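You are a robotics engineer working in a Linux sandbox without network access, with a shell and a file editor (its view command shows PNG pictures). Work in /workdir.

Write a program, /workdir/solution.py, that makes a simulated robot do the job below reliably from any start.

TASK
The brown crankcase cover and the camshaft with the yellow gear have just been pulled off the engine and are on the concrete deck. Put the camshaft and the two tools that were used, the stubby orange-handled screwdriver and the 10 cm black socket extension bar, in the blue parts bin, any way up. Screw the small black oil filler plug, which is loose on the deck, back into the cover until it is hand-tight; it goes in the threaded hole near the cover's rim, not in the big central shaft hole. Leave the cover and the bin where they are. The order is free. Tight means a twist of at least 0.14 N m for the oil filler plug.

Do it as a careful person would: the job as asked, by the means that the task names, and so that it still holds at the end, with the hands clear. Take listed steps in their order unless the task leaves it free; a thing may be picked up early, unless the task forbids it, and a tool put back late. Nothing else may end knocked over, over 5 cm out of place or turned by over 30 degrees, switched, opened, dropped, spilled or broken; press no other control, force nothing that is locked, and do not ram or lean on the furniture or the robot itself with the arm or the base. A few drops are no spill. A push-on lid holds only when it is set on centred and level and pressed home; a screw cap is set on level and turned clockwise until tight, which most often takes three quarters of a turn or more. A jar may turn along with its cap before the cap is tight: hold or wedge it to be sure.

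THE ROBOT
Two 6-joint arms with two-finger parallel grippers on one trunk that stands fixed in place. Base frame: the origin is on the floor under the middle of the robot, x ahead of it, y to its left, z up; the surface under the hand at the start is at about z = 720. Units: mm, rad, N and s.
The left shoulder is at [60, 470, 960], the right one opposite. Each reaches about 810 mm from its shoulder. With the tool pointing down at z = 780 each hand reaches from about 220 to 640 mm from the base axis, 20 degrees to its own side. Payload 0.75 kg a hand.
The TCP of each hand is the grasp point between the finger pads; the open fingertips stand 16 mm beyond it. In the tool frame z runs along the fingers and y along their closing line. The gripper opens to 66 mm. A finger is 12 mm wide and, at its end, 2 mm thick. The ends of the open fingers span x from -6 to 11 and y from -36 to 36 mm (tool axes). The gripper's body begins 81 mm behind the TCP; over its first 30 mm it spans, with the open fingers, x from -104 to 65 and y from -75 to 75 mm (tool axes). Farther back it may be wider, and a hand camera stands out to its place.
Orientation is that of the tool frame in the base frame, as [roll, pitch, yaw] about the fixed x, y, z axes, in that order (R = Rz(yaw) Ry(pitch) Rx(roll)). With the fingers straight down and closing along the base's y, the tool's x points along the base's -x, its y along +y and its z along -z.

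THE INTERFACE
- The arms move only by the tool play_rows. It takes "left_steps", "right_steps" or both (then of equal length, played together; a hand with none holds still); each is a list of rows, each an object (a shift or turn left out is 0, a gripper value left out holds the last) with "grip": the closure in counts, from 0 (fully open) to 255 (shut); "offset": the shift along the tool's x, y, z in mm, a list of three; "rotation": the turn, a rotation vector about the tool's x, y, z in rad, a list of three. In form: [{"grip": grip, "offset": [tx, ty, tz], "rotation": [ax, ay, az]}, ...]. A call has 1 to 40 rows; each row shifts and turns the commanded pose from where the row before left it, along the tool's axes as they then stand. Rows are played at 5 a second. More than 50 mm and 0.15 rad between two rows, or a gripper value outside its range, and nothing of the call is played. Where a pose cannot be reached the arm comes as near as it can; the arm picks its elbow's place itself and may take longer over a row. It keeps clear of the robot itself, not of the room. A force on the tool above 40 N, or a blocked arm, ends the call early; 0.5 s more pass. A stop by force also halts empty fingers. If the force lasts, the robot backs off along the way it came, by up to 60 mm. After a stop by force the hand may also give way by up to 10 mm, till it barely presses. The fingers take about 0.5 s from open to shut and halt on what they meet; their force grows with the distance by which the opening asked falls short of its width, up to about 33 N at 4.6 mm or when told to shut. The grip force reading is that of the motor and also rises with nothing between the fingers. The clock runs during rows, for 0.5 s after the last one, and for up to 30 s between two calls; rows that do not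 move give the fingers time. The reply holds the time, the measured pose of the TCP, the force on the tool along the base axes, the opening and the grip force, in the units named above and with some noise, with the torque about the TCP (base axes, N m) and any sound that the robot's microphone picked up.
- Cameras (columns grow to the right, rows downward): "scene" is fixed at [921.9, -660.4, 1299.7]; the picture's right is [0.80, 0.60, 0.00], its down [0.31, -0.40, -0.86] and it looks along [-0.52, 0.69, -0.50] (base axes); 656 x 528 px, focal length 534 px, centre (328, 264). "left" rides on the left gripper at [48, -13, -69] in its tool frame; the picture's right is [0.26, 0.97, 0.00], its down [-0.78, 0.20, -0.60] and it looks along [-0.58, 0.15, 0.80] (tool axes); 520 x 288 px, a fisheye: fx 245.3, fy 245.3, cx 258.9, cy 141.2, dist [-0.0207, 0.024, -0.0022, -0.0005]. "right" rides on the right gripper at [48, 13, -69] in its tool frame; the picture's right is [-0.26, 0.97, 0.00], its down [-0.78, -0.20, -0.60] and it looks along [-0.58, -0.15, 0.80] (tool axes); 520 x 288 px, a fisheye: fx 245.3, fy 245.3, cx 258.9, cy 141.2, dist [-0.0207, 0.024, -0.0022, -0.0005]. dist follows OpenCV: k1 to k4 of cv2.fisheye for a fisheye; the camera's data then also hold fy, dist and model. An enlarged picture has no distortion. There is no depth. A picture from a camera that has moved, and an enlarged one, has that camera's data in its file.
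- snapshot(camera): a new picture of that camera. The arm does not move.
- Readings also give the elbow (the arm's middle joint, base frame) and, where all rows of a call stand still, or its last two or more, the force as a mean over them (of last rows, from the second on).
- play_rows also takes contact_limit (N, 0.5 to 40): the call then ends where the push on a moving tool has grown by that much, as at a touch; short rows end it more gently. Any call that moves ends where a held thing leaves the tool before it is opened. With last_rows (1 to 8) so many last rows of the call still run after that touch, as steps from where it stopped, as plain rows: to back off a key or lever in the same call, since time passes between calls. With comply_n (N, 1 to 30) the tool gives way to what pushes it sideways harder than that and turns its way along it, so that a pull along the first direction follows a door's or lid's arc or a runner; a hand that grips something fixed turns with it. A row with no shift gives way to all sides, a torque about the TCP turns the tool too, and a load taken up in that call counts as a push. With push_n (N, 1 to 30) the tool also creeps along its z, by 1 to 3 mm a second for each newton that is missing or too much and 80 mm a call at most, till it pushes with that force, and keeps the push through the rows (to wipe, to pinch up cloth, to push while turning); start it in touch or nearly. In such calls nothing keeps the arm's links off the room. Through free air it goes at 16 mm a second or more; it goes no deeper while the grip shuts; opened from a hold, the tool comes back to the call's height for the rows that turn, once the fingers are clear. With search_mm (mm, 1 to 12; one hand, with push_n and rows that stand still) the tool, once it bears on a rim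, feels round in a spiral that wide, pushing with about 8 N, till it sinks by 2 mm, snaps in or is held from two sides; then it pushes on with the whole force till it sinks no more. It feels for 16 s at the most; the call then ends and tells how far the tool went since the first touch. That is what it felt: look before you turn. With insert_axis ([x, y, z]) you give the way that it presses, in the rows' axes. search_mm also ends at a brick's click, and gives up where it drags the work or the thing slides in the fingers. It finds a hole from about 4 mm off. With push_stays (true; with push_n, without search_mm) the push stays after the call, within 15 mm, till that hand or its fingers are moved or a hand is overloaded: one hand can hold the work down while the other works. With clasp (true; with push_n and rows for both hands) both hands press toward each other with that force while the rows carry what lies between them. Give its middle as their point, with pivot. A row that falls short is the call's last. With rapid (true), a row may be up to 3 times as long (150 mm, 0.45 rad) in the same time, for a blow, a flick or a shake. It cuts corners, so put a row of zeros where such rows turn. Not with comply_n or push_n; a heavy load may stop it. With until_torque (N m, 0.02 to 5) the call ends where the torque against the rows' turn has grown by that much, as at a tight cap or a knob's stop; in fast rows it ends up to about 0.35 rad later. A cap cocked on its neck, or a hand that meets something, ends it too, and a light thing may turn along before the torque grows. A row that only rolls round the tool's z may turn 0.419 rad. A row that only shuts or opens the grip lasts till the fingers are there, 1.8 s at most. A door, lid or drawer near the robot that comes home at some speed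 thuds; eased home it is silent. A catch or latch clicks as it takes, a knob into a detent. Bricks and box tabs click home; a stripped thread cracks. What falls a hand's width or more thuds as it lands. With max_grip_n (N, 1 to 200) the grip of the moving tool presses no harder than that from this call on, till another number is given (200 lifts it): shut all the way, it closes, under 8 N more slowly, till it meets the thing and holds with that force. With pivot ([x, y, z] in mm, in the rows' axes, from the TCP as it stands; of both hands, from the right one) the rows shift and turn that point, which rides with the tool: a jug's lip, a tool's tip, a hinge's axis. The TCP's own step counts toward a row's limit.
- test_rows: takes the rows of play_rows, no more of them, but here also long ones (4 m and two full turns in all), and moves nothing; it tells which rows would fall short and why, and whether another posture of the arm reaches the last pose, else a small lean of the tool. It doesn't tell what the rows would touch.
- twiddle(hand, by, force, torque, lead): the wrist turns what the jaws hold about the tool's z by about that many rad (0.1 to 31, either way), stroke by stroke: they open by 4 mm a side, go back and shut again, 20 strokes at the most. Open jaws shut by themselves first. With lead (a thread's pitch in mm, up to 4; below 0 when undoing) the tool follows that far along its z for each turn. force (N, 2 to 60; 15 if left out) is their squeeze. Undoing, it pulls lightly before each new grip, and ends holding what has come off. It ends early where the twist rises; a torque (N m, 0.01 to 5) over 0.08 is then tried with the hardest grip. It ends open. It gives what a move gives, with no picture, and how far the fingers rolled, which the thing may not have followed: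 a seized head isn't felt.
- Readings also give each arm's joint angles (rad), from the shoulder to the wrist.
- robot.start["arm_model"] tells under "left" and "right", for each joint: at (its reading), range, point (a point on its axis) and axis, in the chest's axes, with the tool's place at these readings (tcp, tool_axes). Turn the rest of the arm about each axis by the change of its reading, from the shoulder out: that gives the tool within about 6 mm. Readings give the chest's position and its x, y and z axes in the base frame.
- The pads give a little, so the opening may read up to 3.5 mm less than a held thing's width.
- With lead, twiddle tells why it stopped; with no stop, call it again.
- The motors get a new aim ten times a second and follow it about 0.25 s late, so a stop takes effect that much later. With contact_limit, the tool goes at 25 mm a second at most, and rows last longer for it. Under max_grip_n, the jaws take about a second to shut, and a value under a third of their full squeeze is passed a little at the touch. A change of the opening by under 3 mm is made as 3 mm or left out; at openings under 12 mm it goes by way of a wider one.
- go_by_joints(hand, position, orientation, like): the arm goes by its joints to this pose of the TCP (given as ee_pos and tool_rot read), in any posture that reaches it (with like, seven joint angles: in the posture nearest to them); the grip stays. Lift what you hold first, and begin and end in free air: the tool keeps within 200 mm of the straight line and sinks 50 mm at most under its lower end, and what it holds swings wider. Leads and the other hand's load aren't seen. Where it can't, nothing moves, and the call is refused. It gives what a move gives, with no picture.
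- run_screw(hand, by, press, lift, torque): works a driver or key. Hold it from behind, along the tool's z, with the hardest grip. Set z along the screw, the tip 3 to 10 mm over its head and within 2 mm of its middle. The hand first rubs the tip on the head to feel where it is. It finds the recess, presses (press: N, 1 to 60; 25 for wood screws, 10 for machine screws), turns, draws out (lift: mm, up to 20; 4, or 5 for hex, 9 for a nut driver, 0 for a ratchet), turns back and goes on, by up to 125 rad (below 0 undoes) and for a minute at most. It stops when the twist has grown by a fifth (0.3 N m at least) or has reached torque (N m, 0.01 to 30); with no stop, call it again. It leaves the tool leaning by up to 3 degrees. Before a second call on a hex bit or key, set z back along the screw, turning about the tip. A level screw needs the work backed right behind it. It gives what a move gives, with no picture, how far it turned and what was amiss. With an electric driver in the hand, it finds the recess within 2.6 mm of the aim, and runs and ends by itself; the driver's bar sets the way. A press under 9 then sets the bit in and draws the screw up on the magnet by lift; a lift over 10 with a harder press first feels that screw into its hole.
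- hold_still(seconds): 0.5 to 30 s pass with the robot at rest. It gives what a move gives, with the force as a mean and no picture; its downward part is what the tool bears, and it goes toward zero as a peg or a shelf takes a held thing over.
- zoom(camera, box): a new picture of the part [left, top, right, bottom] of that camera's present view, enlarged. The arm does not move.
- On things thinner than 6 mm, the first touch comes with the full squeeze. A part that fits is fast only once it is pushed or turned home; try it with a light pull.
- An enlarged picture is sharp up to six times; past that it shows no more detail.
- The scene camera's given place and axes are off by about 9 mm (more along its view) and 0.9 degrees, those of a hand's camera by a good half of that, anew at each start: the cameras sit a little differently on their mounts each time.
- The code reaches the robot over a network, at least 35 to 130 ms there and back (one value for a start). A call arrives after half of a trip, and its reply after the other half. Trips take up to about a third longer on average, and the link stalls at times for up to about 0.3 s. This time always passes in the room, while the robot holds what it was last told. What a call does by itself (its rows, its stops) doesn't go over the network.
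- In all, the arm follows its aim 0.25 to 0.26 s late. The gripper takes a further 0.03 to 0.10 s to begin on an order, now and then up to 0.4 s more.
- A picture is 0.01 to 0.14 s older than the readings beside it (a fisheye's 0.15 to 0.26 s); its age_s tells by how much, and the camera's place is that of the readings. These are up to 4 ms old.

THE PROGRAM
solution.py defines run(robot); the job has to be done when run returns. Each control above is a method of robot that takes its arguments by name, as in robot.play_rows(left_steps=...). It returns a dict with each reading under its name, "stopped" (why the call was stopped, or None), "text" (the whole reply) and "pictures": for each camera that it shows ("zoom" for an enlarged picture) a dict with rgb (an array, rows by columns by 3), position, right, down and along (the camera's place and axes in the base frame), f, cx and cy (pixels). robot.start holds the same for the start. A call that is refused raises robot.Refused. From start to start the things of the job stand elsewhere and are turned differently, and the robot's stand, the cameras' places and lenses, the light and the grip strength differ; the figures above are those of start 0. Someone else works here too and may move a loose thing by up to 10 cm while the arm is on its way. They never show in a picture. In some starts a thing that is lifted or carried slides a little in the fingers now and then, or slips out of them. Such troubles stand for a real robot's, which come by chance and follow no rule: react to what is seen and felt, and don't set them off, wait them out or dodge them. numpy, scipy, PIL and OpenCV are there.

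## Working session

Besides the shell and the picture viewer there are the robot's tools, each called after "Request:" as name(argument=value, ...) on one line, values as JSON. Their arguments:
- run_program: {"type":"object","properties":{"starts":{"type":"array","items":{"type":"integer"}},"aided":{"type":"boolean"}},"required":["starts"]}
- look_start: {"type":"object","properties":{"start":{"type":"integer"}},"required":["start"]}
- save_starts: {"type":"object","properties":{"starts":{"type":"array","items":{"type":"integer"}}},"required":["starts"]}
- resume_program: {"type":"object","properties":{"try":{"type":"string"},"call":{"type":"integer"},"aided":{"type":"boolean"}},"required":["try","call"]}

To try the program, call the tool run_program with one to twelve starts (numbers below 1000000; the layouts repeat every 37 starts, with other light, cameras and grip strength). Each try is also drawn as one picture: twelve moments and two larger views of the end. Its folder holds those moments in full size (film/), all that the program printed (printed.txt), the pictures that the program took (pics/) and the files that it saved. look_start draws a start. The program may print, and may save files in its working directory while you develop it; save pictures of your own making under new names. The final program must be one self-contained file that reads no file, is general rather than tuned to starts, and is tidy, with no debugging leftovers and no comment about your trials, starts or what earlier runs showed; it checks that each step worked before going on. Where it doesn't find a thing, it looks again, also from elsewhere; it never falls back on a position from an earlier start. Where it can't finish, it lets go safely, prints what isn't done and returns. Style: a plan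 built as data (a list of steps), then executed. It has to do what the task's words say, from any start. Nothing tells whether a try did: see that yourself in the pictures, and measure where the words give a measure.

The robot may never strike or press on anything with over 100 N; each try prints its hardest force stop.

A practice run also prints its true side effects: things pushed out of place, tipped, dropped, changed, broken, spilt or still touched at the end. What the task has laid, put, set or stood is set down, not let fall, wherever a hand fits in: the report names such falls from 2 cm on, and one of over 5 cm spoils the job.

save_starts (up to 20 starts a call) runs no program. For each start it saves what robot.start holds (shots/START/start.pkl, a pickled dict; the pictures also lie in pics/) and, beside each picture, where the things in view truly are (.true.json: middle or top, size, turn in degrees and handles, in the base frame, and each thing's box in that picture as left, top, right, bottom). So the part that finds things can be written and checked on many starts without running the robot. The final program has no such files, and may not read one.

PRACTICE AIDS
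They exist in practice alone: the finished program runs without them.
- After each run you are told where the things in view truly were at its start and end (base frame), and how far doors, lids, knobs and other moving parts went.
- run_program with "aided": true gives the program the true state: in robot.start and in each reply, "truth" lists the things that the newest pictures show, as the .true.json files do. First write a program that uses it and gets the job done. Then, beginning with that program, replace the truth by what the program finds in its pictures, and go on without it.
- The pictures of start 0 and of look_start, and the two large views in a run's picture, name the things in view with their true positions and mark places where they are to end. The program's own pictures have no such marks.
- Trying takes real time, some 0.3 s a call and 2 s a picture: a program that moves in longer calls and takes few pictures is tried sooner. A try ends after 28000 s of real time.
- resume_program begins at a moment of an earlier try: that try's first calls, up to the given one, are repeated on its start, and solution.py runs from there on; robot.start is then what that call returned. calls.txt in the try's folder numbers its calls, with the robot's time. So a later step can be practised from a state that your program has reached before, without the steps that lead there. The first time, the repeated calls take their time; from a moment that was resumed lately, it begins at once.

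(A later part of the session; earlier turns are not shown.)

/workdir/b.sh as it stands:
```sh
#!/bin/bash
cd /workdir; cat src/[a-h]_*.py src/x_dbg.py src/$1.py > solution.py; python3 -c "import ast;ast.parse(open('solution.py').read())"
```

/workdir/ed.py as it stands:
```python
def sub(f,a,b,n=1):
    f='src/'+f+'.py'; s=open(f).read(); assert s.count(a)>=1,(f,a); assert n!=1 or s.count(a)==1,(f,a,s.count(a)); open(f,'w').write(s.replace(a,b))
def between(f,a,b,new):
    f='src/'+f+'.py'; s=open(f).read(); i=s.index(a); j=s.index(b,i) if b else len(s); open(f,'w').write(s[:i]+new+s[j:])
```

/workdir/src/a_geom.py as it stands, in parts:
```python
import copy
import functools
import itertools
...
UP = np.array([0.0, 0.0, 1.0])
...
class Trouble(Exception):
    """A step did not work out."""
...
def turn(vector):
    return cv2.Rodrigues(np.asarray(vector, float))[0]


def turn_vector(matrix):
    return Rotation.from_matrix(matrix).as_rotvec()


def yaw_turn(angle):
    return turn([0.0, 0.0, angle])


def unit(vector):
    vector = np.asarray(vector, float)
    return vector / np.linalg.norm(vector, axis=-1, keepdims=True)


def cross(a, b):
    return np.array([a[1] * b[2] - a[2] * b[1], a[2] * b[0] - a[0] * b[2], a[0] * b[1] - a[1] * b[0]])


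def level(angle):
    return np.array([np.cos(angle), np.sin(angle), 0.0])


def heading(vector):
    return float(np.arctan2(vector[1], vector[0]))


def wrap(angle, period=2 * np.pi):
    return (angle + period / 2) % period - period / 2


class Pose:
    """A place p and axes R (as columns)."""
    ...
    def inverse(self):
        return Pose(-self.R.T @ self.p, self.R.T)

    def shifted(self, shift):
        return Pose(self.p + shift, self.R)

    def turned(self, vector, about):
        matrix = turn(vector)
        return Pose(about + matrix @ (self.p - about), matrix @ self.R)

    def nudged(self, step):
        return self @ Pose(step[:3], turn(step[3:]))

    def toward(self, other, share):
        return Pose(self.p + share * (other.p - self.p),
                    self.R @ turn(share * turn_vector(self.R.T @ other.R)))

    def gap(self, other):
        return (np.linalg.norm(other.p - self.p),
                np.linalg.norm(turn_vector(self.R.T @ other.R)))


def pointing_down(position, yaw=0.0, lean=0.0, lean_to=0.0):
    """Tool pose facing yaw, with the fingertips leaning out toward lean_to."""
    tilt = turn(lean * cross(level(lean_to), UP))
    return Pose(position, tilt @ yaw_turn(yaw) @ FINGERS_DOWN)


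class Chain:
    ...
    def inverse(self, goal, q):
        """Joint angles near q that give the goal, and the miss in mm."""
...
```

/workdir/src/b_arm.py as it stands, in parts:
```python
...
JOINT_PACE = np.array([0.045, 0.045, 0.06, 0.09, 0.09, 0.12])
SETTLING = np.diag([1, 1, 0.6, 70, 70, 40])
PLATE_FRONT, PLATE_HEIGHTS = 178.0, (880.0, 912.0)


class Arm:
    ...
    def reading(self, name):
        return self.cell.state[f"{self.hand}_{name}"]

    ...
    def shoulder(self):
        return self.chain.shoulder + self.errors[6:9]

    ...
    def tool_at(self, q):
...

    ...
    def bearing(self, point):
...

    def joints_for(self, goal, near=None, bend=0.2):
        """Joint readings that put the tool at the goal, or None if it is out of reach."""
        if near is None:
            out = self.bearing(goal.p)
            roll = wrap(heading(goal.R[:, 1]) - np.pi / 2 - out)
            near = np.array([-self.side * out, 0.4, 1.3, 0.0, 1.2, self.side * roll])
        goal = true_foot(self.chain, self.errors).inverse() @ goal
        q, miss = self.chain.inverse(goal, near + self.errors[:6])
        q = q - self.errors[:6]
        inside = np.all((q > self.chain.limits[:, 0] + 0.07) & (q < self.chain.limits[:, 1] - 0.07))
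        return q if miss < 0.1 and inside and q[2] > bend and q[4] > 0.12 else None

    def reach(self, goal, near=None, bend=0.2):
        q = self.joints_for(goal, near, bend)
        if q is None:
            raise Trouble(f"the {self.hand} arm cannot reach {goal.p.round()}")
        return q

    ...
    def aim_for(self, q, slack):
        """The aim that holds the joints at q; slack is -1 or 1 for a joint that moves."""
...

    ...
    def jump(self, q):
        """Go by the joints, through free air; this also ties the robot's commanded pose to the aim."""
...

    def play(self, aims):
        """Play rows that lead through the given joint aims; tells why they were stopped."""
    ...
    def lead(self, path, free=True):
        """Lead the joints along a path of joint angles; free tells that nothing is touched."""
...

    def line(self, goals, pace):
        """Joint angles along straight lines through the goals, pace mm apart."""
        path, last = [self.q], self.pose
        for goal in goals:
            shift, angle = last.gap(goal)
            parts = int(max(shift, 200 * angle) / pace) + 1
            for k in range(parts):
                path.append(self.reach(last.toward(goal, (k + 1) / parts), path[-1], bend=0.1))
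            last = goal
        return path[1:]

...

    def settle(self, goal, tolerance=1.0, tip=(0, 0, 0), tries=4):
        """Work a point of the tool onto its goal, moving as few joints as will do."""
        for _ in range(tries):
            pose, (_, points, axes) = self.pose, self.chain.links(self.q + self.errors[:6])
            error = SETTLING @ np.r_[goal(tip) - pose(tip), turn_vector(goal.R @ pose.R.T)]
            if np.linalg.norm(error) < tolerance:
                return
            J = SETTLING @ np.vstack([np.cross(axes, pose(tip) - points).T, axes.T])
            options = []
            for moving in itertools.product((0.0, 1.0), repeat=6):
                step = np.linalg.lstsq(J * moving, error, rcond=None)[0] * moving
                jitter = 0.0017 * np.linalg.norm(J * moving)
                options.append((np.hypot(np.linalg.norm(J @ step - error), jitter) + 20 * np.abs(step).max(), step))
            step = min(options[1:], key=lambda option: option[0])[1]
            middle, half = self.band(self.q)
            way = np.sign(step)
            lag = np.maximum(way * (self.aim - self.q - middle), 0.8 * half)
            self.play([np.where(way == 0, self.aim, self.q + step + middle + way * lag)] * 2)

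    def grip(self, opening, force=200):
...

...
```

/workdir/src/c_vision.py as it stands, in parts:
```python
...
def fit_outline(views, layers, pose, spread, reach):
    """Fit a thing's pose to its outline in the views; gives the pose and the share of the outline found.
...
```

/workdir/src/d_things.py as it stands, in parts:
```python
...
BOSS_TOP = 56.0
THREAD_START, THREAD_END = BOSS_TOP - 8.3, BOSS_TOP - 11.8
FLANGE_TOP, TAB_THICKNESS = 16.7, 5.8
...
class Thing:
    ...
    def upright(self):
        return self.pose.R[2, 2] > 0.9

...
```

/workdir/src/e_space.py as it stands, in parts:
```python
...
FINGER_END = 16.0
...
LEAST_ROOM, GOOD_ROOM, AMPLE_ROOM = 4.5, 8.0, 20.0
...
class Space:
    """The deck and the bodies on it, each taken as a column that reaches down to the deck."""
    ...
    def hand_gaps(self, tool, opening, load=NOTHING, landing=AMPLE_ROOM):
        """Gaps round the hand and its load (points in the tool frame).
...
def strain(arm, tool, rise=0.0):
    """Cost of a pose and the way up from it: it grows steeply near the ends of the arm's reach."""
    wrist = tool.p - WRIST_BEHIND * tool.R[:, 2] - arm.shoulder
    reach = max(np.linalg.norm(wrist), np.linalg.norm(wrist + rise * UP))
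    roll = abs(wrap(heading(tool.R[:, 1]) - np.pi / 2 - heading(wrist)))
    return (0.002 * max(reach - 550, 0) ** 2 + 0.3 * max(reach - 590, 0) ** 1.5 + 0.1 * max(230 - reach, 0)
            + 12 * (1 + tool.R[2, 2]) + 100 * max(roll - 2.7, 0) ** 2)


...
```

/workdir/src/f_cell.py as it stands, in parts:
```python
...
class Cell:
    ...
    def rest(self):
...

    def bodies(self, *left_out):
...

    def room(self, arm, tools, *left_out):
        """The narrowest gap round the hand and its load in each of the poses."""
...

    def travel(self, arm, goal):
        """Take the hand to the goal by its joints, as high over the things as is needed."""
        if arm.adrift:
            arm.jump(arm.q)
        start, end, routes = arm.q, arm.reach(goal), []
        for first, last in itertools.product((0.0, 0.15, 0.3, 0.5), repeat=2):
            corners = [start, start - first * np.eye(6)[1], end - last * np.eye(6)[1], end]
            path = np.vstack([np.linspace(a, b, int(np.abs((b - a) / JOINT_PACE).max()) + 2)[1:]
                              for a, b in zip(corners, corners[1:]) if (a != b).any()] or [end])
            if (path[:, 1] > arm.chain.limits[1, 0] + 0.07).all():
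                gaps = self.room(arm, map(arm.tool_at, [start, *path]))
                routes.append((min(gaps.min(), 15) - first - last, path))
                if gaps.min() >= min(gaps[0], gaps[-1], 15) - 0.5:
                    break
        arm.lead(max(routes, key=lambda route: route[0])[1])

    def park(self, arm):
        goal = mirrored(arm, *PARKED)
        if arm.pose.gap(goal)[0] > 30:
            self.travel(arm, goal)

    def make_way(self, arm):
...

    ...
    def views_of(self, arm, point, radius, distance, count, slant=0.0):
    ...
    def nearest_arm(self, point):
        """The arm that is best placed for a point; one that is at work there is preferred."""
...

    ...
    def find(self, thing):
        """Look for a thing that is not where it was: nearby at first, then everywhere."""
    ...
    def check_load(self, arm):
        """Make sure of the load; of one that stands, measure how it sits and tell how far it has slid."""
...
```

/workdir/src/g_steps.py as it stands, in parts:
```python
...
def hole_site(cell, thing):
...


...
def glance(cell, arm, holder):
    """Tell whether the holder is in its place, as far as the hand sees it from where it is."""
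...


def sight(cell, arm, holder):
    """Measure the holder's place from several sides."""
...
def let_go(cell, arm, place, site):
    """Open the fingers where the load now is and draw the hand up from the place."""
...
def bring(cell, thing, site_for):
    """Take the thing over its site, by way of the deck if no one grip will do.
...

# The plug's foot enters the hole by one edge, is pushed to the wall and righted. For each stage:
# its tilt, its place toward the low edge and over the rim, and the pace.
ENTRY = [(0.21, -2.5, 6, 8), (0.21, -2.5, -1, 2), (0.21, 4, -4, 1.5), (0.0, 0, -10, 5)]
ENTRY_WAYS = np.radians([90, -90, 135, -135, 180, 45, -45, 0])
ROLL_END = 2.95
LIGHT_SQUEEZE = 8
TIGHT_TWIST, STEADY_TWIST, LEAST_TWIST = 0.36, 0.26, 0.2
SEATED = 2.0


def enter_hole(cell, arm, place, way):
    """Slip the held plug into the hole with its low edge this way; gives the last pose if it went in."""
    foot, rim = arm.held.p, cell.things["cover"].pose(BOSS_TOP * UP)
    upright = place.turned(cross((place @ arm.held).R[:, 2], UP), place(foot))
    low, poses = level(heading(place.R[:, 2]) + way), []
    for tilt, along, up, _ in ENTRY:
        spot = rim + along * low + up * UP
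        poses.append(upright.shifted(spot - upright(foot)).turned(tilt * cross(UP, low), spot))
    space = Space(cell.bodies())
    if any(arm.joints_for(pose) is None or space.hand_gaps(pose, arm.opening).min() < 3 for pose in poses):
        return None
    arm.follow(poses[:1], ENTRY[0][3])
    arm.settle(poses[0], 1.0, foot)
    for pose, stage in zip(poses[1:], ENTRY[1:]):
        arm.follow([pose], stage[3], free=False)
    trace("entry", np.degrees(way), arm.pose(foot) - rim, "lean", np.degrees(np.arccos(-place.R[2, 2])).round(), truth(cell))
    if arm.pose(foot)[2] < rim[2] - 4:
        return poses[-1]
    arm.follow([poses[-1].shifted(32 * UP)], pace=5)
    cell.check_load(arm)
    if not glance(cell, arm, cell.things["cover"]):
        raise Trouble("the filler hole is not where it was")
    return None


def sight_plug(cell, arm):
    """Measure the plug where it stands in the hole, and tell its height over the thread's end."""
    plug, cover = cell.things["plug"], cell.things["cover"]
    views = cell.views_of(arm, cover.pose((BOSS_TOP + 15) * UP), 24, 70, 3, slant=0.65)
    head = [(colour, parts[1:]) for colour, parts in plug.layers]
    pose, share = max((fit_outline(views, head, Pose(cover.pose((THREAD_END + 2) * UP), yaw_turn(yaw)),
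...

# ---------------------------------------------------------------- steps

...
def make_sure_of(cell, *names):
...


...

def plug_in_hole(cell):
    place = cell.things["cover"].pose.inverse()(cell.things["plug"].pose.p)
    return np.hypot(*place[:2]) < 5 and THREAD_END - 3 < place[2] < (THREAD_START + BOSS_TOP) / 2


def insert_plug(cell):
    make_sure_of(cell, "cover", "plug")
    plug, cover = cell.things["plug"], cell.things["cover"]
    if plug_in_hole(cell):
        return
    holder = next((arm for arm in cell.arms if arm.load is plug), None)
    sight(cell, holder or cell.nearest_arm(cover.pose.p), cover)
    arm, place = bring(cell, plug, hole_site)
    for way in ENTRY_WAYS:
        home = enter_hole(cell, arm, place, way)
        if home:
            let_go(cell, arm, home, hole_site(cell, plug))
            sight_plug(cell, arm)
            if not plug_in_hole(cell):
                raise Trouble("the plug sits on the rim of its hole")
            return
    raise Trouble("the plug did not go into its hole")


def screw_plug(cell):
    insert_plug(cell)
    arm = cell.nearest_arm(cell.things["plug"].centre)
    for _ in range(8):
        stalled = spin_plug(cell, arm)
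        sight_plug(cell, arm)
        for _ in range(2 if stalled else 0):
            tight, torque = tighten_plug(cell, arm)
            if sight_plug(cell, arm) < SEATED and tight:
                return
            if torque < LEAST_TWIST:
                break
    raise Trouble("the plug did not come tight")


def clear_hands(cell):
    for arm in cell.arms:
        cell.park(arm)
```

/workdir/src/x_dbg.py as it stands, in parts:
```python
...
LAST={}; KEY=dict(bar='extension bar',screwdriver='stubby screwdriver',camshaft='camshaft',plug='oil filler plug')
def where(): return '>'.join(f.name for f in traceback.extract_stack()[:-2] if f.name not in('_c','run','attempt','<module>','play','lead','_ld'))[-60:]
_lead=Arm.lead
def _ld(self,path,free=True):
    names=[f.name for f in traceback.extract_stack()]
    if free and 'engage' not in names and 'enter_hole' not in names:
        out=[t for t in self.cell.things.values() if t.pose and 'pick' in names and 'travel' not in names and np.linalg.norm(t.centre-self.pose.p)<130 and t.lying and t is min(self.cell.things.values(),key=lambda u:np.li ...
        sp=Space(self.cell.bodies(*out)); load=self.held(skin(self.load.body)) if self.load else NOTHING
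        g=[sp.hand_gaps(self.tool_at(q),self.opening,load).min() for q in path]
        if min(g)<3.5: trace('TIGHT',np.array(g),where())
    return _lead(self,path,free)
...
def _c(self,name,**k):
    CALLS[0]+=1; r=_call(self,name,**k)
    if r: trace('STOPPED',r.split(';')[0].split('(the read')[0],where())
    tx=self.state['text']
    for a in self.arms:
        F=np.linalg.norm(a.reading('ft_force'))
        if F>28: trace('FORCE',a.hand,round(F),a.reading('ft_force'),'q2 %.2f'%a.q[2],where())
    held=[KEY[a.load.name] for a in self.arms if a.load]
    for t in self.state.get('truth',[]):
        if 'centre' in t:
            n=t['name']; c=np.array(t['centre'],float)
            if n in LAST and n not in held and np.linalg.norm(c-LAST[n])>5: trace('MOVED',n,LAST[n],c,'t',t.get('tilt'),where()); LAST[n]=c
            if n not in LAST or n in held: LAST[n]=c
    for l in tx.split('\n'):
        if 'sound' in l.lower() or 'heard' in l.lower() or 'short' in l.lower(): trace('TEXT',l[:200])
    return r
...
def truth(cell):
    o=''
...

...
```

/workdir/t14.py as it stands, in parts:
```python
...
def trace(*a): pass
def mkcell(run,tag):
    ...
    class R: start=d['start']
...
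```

```bash
cd /workdir && python3 - <<'EOF'
from ed import *
sub('x_dbg',"        if 'centre' in t:\n            n=","        if 'centre' in t and t['name'] in list(KEY.values())+['parts bin','crankcase cover']:\n            n=")
sub('x_dbg',"'lead','_ld'))[-60:]","'lead','_ld','_run_module_as_main','_run_code'))[-45:]")
sub('x_dbg',"trace('TIGHT',np.array(g),where())","trace('TIGHT',np.round([g[0],min(g),g[-1]],1),np.argmin(g),len(g),where())")
sub('b_arm','def joints_for(self, goal, near=None, bend=0.2):','def joints_for(self, goal, near=None, bend=0.6):')
sub('b_arm','def reach(self, goal, near=None, bend=0.2):','def reach(self, goal, near=None, bend=0.6):')
sub('b_arm','''"""Joint readings that put the tool at the goal, or None if it is out of reach."""''','''"""Joint readings that put the tool at the goal with the elbow bent so far, or None if there are none."""''')
sub('b_arm','''        inside = np.all((q > self.chain.limits[:, 0] + 0.07) & (q < self.chain.limits[:, 1] - 0.07))
        return q if miss < 0.1 and inside and q[2] > bend and q[4] > 0.12 else None
''','''        spare = min(0.1 * bend, 0.07)
        inside = np.all((q > self.chain.limits[:, 0] + spare) & (q < self.chain.limits[:, 1] - spare))
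        return q if miss < 0.1 and inside and q[2] > bend and q[4] > 2 * spare else None
''')
between('b_arm','    def line(','    def settle(','''    def line(self, q, goals, pace):
        """Joint angles from q along straight lines through the goals, pace mm apart."""
        path, last = [q], self.tool_at(q)
        for goal in goals:
            shift, angle = last.gap(goal)
            parts = int(max(shift, 200 * angle) / pace) + 1
            for k in range(parts):
                path.append(self.reach(last.toward(goal, (k + 1) / parts), path[-1], bend=0.3))
            last = goal
        return path[1:]

    def follow(self, goals, pace=20.0, free=True):
        self.lead(self.line(self.q, goals, pace), free)

    def ways_up(self, q):
        """Paths that raise the hand from q, straight up or by the shoulder; the first one stays put."""
        ways = [[q]]
        for angle, height in ((0.15, 60), (0.3, 130), (0.5, 200)):
            if q[1] - angle > self.chain.limits[1, 0] + 0.07:
                ways.append([q, *joint_line(q, q - angle * SHOULDER_JOINT)])
            with contextlib.suppress(Trouble):
                ways.append([q, *self.line(q, [self.tool_at(q).shifted(height * UP)], 20.0)])
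        return ways

    def bear_down(self, share):
        """Take the strain off the joints, so that they do not creep, but for a light push down by the shoulder."""
        self.play([self.aim_for(self.q, share * SHOULDER_JOINT)] * 2)

''')
sub('b_arm','''PLATE_FRONT, PLATE_HEIGHTS = 178.0, (880.0, 912.0)
''','''SHOULDER_JOINT, ROLL_JOINT = np.eye(6)[[1, 5]]
PLATE_FRONT, PLATE_HEIGHTS = 182.0, (880.0, 912.0)


def joint_line(start, end):
    return np.linspace(start, end, int(np.abs((end - start) / JOINT_PACE).max()) + 2)[1:]
''')
sub('a_geom','import copy\n','import contextlib\nimport copy\n')
between('f_cell','    def travel(','    def park(','''    def travel(self, arm, goal):
        """Take the hand to the goal by its joints, as high over the things as is needed."""
        if arm.adrift:
            arm.jump(arm.q)
        ways, routes = [arm.ways_up(q) for q in (arm.q, arm.reach(goal))], []
        for out, back in sorted(itertools.product(*ways), key=lambda pair: len(pair[0]) + len(pair[1])):
            path = [*out, *joint_line(out[-1], back[-1]), *back[-2::-1]]
            tools = [arm.tool_at(q) for q in path]
            gaps = self.room(arm, tools)
            wanted = [gaps[end] - 0.5 + 0.08 * np.array([tool.gap(tools[end])[0] for tool in tools]) for end in (0, -1)]
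            routes.append((np.min(gaps - np.minimum(np.minimum(*wanted), 16)), path))
            if routes[-1][0] >= 0:
                break
        arm.lead(max(routes, key=lambda route: route[0])[1][1:])

''')
sub('d_things','return self.pose.R[2, 2] > 0.9','return self.pose.R[2, 2] > 0.8')
sub('e_space','0.002 * max(reach - 550, 0) ** 2 + 0.3 * max(reach - 590, 0) ** 1.5','0.002 * max(reach - 550, 0) ** 2 + 0.5 * max(reach - 583, 0) ** 1.5')
between('g_steps','# The plug\'s foot enters','# ---------------------------------------------------------------- steps','''# The plug's foot enters the hole by one edge, is pushed to the wall and righted. For each stage:
# its tilt, its place toward the low edge and over the rim, and the pace.
ENTRY = [(0.21, -2.5, 6, 8), (0.21, -2.5, -1, 2), (0.21, 4, -4, 1.5), (0.0, 0, -10, 5)]
ENTRY_WAYS = np.radians([90, -90, 135, -135, 180, 45, -45, 0])
ROLL_END, ROLL_STEP = 2.95, 0.39
LIGHT_SQUEEZE = 8
TIGHT_TWIST, STEADY_TWIST = 0.33, 0.24
SEATED = 2.0


def enter_hole(cell, arm, place, way):
    """Slip the held plug into the hole with its low edge this way; gives the last pose if it went in."""
    foot, rim = arm.held.p, cell.things["cover"].pose(BOSS_TOP * UP)
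    upright = place.turned(cross((place @ arm.held).R[:, 2], UP), place(foot))
    low, space = level(heading(place.R[:, 2]) + way), Space(cell.bodies())
    give = (np.linalg.norm((rim - arm.shoulder)[:2]) / 170) ** 2   # the arm is stiff near its base

    def pose_for(tilt, along, up):
        spot = rim + along * low + up * UP
        return upright.shifted(spot - upright(foot)).turned(tilt * cross(UP, low), spot)

    def height():
        return arm.pose(foot)[2] - rim[2]

    poses = [pose_for(*stage[:3]) for stage in ENTRY]
    if any(arm.joints_for(pose, bend=0.5) is None or space.hand_gaps(pose, arm.opening).min() < 3 for pose in poses):
        return None
    arm.follow(poses[:1], ENTRY[0][3])
    arm.settle(poses[0], 1.0, foot)
    for tilt, along, up, pace in ENTRY[1:] + 4 * ENTRY[-1:]:
        depth = max(up, min(height(), 1) - give)
        arm.follow([pose_for(tilt, along, depth)], pace, free=False)
        trace("  stage", round(depth, 1), arm.pose(foot) - rim, arm.reading("ft_force"))
        if depth == ENTRY[-1][2]:
            break
    trace("entry", np.degrees(way), arm.pose(foot) - rim, "lean", np.degrees(np.arccos(-place.R[2, 2])).round(), truth(cell))
    if height() < -4:
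        return poses[-1]
    arm.follow([poses[-1].shifted(32 * UP)], pace=5)
    cell.check_load(arm)
    if not glance(cell, arm, cell.things["cover"]):
        raise Trouble("the filler hole is not where it was")
    return None


def fit_plug(views, plug, cover):
    """The pose of the plug, straight or askew in the hole, and the share of its head's outline found."""
    head = [(colour, parts[1:]) for colour, parts in plug.layers]

    def best_fit(height, tilts, freedom):
        return max((fit_outline(views, head, Pose(cover.pose(height * UP), turn(tilt) @ yaw_turn(yaw)),
                                [6, 6, 4, freedom, freedom, 0.5], 7)
                    for tilt in tilts for yaw in np.arange(0, np.pi, 0.4)), key=lambda fit: fit[1])

    straight = best_fit(THREAD_END + 2, [np.zeros(3)], 0.01)
    if straight[1] > 0.85:
        return straight
    askew = best_fit(BOSS_TOP - 5, [0.3 * level(way) for way in np.arange(4) * np.pi / 2], 0.2)
    trace("  askew", round(straight[1], 2), round(askew[1], 2), np.degrees(np.arccos(askew[0].R[2, 2])).round())
    return askew if askew[1] > straight[1] + 0.08 else straight


def plug_in_hole(cell):
    plug = cell.things["plug"]
    place = cell.things["cover"].pose.inverse()(plug.pose.p)
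    return (not plug.lost and plug.pose.R[2, 2] > 0.99 and np.hypot(*place[:2]) < 5
            and THREAD_END - 4 < place[2] < (THREAD_START + BOSS_TOP) / 2)


def sight_plug(cell, arm):
    """Look for the plug at the hole; tells whether it stands straight in it."""
    plug, cover = cell.things["plug"], cell.things["cover"]
    for again in (False, True):
        if again:
            cell.find(cover)
        views = cell.views_of(arm, cover.pose((BOSS_TOP + 15) * UP), 24, 70, 3, slant=0.65)
        pose, share = fit_plug(views, plug, cover)
        trace("plug", round(share, 2), "yaw", np.degrees(heading(pose.R[:, 0])).round(), pose.p - cover.pose.p - THREAD_END * UP, truth(cell))
        plug.lost = share < 0.65
        if not plug.lost:
            plug.pose = pose
            if pose.R[2, 2] > 0.99 and pose.p[2] < cover.pose.p[2] + THREAD_START + 3:
                cover.pose = cover.pose.shifted((pose.p - cover.pose.p) * (1, 1, 0))
            break
    return plug_in_hole(cell)


def straddle(plug, lean, lean_to, depth, height):
    """Tool pose astride the tab: its axis crosses the plug's at a height over the flange."""
    z = pointing_down(plug.pose.p, 0.0, lean, lean_to).R[:, 2]
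    y = unit(cross(plug.pose.R[:, 0], z))
    y = y * np.sign(cross(y, z) @ -level(lean_to))
    return Pose(plug.pose((FLANGE_TOP + height) * UP) + (depth - FINGER_END) * z, np.c_[cross(y, z), y, z])


def drawn_back(tool):
    return tool.shifted(-24 * tool.R[:, 2])


def span_on_tab(tool):
    """The opening that the tab takes up; it grows as the closing line slants."""
    return TAB_THICKNESS + 1.5 + 12 * abs(tool.R[2, 1])


def engage(cell, arm, tool, force):
    """Slip the fingers over the tab and shut them."""
    cell.make_way(arm)
    arm.grip(span_on_tab(tool) + 12)
    cell.travel(arm, drawn_back(tool))
    arm.settle(drawn_back(tool), 2.0, tries=3)
    cell.things["plug"].lost = True
    arm.follow([tool], pace=5)
    arm.settle(tool, 1.0, (0, 0, 12), tries=5)
    trace("engaged", arm.pose([0, 0, 12]) - tool([0, 0, 12]), "lean", np.degrees(np.arccos(-tool.R[2, 2])).round(), "skew", round(tool.R[2, 1], 2))
    arm.bear_down(0.35)
    arm.grip(0, force)


def disengage(cell, arm):
    """Let go of the tab, draw back and see that the plug stands in its hole."""
    arm.grip(max(span_on_tab(arm.pose), arm.opening) + 9)
    if arm.adrift:
        arm.jump(arm.q)
    arm.follow([drawn_back(arm.pose)], pace=6, free=False)
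    if not sight_plug(cell, arm):
        raise Trouble("the plug has come out of its hole")


def wrist_rolls(cell, arm, clockwise):
    """Joint angles for a roll of the wrist astride the tab, with as little lean as gives reach and room."""
    plug, options = cell.things["plug"], []
    for lean, lean_to in itertools.product(np.radians(range(0, 60, 2)), (arm.bearing(plug.centre), np.pi)):
        q = arm.joints_for(straddle(plug, lean, lean_to, 8.5 - 7.5 * lean, 12 + 2 * lean), bend=0.78)
        if q is not None:
            first = max((q @ clockwise + ROLL_END + 0.3) % np.pi - ROLL_END - 0.3, -ROLL_END)
            rolls = [q + (roll - q @ clockwise) * clockwise for roll in np.arange(first, ROLL_END, ROLL_STEP)]
            free = np.cumprod(cell.room(arm, map(arm.tool_at, rolls), plug) > LEAST_ROOM + 1).sum()
            options.append(rolls[:free])
            if free == len(rolls):
                return rolls
    if max(map(len, options), default=0) < 3:
        raise Trouble(f"the {arm.hand} arm cannot get at the plug")
    return max(options, key=len)


def spin_plug(cell, arm):
    """Run the plug in by one roll of the wrist; tells whether it stopped following.

    The fingers squeeze the tab lightly and work as a universal joint, so the hand may lean.
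    A plug that stands fast prises them apart.
    """
    plug, clockwise = cell.things["plug"], -arm.side * ROLL_JOINT
    before, rolls = plug.pose, wrist_rolls(cell, arm, clockwise)
    engage(cell, arm, arm.tool_at(rolls[0]), LIGHT_SQUEEZE)
    tips = arm.pose([0, 0, 12])
    for _ in rolls[1:]:
        stopped = arm.play([arm.aim + clockwise * ROLL_STEP * share for share in (1 / 3, 2 / 3, 1, 1)])
        prised = arm.opening > span_on_tab(arm.pose) + 2.7 or arm.twist > 0.45
        trace("  spin", round(arm.q[5], 1), "tw", round(arm.twist, 2), "w", arm.opening, round(span_on_tab(arm.pose) + 2.7, 1), arm.pose([0, 0, 12]) - tips, truth(cell))
        if stopped or prised or arm.opening < 3 or np.linalg.norm(arm.pose([0, 0, 12]) - tips) > 8:
            break
    rolled = (arm.q - rolls[0]) @ clockwise
    disengage(cell, arm)
    return prised or 0.6 < rolled < 2.5 and abs(wrap(heading(plug.pose.R[:, 0]) - heading(before.R[:, 0]), np.pi)) < 0.15


def firm_grip(cell, arm, stroke):
    """A tool pose on the tab, as square to it as can be, from which the plug can be turned by the stroke."""
    plug, options = cell.things["plug"], []
    for lean, aside in itertools.product(np.radians(range(0, 64, 3)), np.radians(range(0, 360, 10))):
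        lean_to = heading(plug.pose.R[:, 0]) + aside
        skew = abs(straddle(plug, lean, lean_to, 0, 0).R[2, 1])
        tool = straddle(plug, lean, lean_to, 7 - 7 * skew, 3 + 7 * np.cos(lean) + 8.5 * np.sin(lean))
        for tool in (tool, tool.nudged([0, 0, 0, 0, 0, np.pi])):
            ends = (tool, tool.turned(-stroke * UP, plug.pose.p))
            options.append((max(strain(arm, end) for end in ends) + 60 * skew + tool.R[2, 0], ends))
    for _, ends in sorted(options, key=lambda option: option[0]):
        if all(arm.joints_for(end, bend=0.75) is not None for end in ends) and cell.room(arm, ends, plug).min() > LEAST_ROOM:
            return ends[0]
    raise Trouble(f"the {arm.hand} arm cannot get a firm grip on the plug")


def tighten_plug(cell, arm):
    """Turn the plug a short way about its own axis with the full grip; tells whether it is tight."""
    axis, angles = cell.things["plug"].pose.p, np.radians(np.arange(3, 19, 3))
    engage(cell, arm, firm_grip(cell, arm, angles[-1]), 200)
    grasp, torques = arm.pose, [0.0]
    for angle in angles:
        arm.follow([grasp.turned(-angle * UP, axis).shifted(-UP)], pace=5, free=False)
        cell.rest()
        torques.append(arm.twist / -grasp.R[2, 2])
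        trace("  tighten", np.degrees(angle).round(), np.degrees(turn_vector(arm.pose.R @ grasp.R.T)), "T", round(torques[-1], 2), "M", arm.reading("moment"), "w", arm.opening, truth(cell))
        tight = torques[-1] > TIGHT_TWIST or min(torques[-2:]) > STEADY_TWIST
        if tight:
            print(f"The plug stands fast against {torques[-1]:.2f} N m.")
            break
    disengage(cell, arm)
    return tight


''')
between('g_steps','def plug_in_hole(cell):\n    place','def clear_hands(','''def insert_plug(cell):
    plug, cover = cell.things["plug"], cell.things["cover"]
    make_sure_of(cell, "cover")
    holder = next((arm for arm in cell.arms if arm.load is plug), None)
    at_hole = plug.pose and not holder and np.linalg.norm((plug.centre - cover.pose.p)[:2]) < 50
    if at_hole and (plug_in_hole(cell) or sight_plug(cell, cell.nearest_arm(cover.pose.p))):
        return
    if plug.lost or not at_hole:
        make_sure_of(cell, "plug")
        sight(cell, holder or cell.nearest_arm(cover.pose.p), cover)
    arm, place = bring(cell, plug, hole_site)
    for way in ENTRY_WAYS:
        home = enter_hole(cell, arm, place, way)
        if home:
            let_go(cell, arm, home, hole_site(cell, plug))
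            if not sight_plug(cell, arm):
                raise Trouble("the plug does not stand straight in its hole")
            return
    raise Trouble("the plug did not go into its hole")


def screw_plug(cell):
    insert_plug(cell)
    plug, cover = cell.things["plug"], cell.things["cover"]
    arm = min(cell.arms, key=lambda arm: np.linalg.norm(arm.shoulder - plug.centre))
    if arm is not cell.nearest_arm(plug.centre) and not sight_plug(cell, arm):
        raise Trouble("the plug is not in its hole")
    for _ in range(9):
        if spin_plug(cell, arm) and tighten_plug(cell, arm):
            if plug.pose.p[2] > cover.pose.p[2] + THREAD_END + SEATED:
                raise Trouble("the plug binds before it is seated")
            return
    raise Trouble("the plug did not come tight")


''')
EOF
./b.sh x_none && python3 -c "import solution" && cat > t15.py <<'EOF'
exec(open('t14.py').read().split("if __name__")[0])
L=lambda P:round(np.degrees(np.arccos(min(1,-P.R[2,2]))))
for s in (14,29,20,17):
    c=mkcell(f'023_start{s}',4); p=c.things['plug']; cv=c.things['cover']; a=min(c.arms,key=lambda a:np.linalg.norm(a.shoulder-p.centre)); c.state=dict(c.state); c.state[a.hand+'_grip_width']=20
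    p0,c0=p.pose,cv.pose
    for out in (0,15):
        o=f'{s} +{out}'; t0=time.time()
        for ph in(0,20,-20,45,90,135):
            d=out*level(a.bearing(p0.p)); p.pose=p0.turned(np.radians(ph)*UP,p0.p).shifted(d); cv.pose=c0.shifted(d); o+=f' | {ph}:'
            try: r=wrist_rolls(c,a,-a.side*ROLL_JOINT); o+=f' spin l{L(a.tool_at(r[0]))} n{len(r)}'
            except Trouble: o+=' NOSPIN'
            try: g=firm_grip(c,a,np.radians(18)); o+=f' firm l{L(g)} s{abs(g.R[2,1]):.2f}'
            except Trouble: o+=' NOFIRM'
        print(o,'%.0fs'%(time.time()-t0))
EOF
export OMP_NUM_THREADS=1 OPENBLAS_NUM_THREADS=1; python3 t15.py
```

```text
14 +0 | 0: spin l46 n16 firm l54 s0.00 | 20: spin l46 n9 firm l54 s0.00 | -20: spin l46 n15 firm l48 s0.36 | 45: spin l46 n10 firm l48 s0.49 | 90: spin l46 n12 firm l45 s0.70 | 135: spin l46 n14 firm l51 s0.62 3s
14 +15 | 0: spin l52 n16 firm l54 s0.23 | 20: spin l52 n9 firm l54 s0.23 | -20: spin l52 n15 firm l54 s0.57 | 45: spin l52 n11 firm l54 s0.66 | 90: spin l52 n12 firm l51 s0.77 | 135: spin l52 n13 firm l54 s0.73 3s
29 +0 | 0: spin l46 n16 firm l54 s0.00 | 20: spin l46 n9 firm l54 s0.00 | -20: spin l46 n15 firm l48 s0.36 | 45: spin l46 n10 firm l57 s0.47 | 90: spin l46 n12 firm l45 s0.70 | 135: spin l46 n14 firm l51 s0.62 3s
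29 +15 | 0: spin l52 n16 firm l54 s0.23 | 20: spin l52 n9 firm l54 s0.23 | -20: spin l52 n15 firm l54 s0.57 | 45: spin l52 n11 firm l57 s0.61 | 90: spin l52 n12 firm l54 s0.80 | 135: spin l52 n13 firm l54 s0.73 3s
20 +0 | 0: spin l40 n16 firm l48 s0.00 | 20: spin l40 n9 firm l51 s0.00 | -20: spin l40 n15 firm l48 s0.19 | 45: spin l40 n10 firm l48 s0.36 | 90: spin l40 n12 firm l42 s0.66 | 135: spin l40 n14 firm l45 s0.54 3s
20 +15 | 0: spin l46 n16 firm l54 s0.00 | 20: spin l46 n9 firm l54 s0.00 | -20: spin l46 n15 firm l51 s0.39 | 45: spin l46 n11 firm l57 s0.47 | 90: spin l46 n12 firm l45 s0.70 | 135: spin l46 n14 firm l51 s0.62 3s
17 +0 | 0: spin l12 n14 firm l12 s0.00 | 20: spin l12 n15 firm l12 s0.00 | -20: spin l12 n13 firm l21 s0.00 | 45: NOSPIN firm l3 s0.00 | 90: spin l12 n10 firm l15 s0.00 | 135: spin l12 n12 firm l9 s0.14 6s
17 +15 | 0: spin l12 n14 firm l6 s0.00 | 20: spin l12 n15 firm l3 s0.00 | -20: spin l10 n13 firm l6 s0.00 | 45: NOSPIN firm l3 s0.00 | 90: spin l0 n9 firm l3 s0.00 | 135: spin l0 n11 firm l6 s0.00 2s
```

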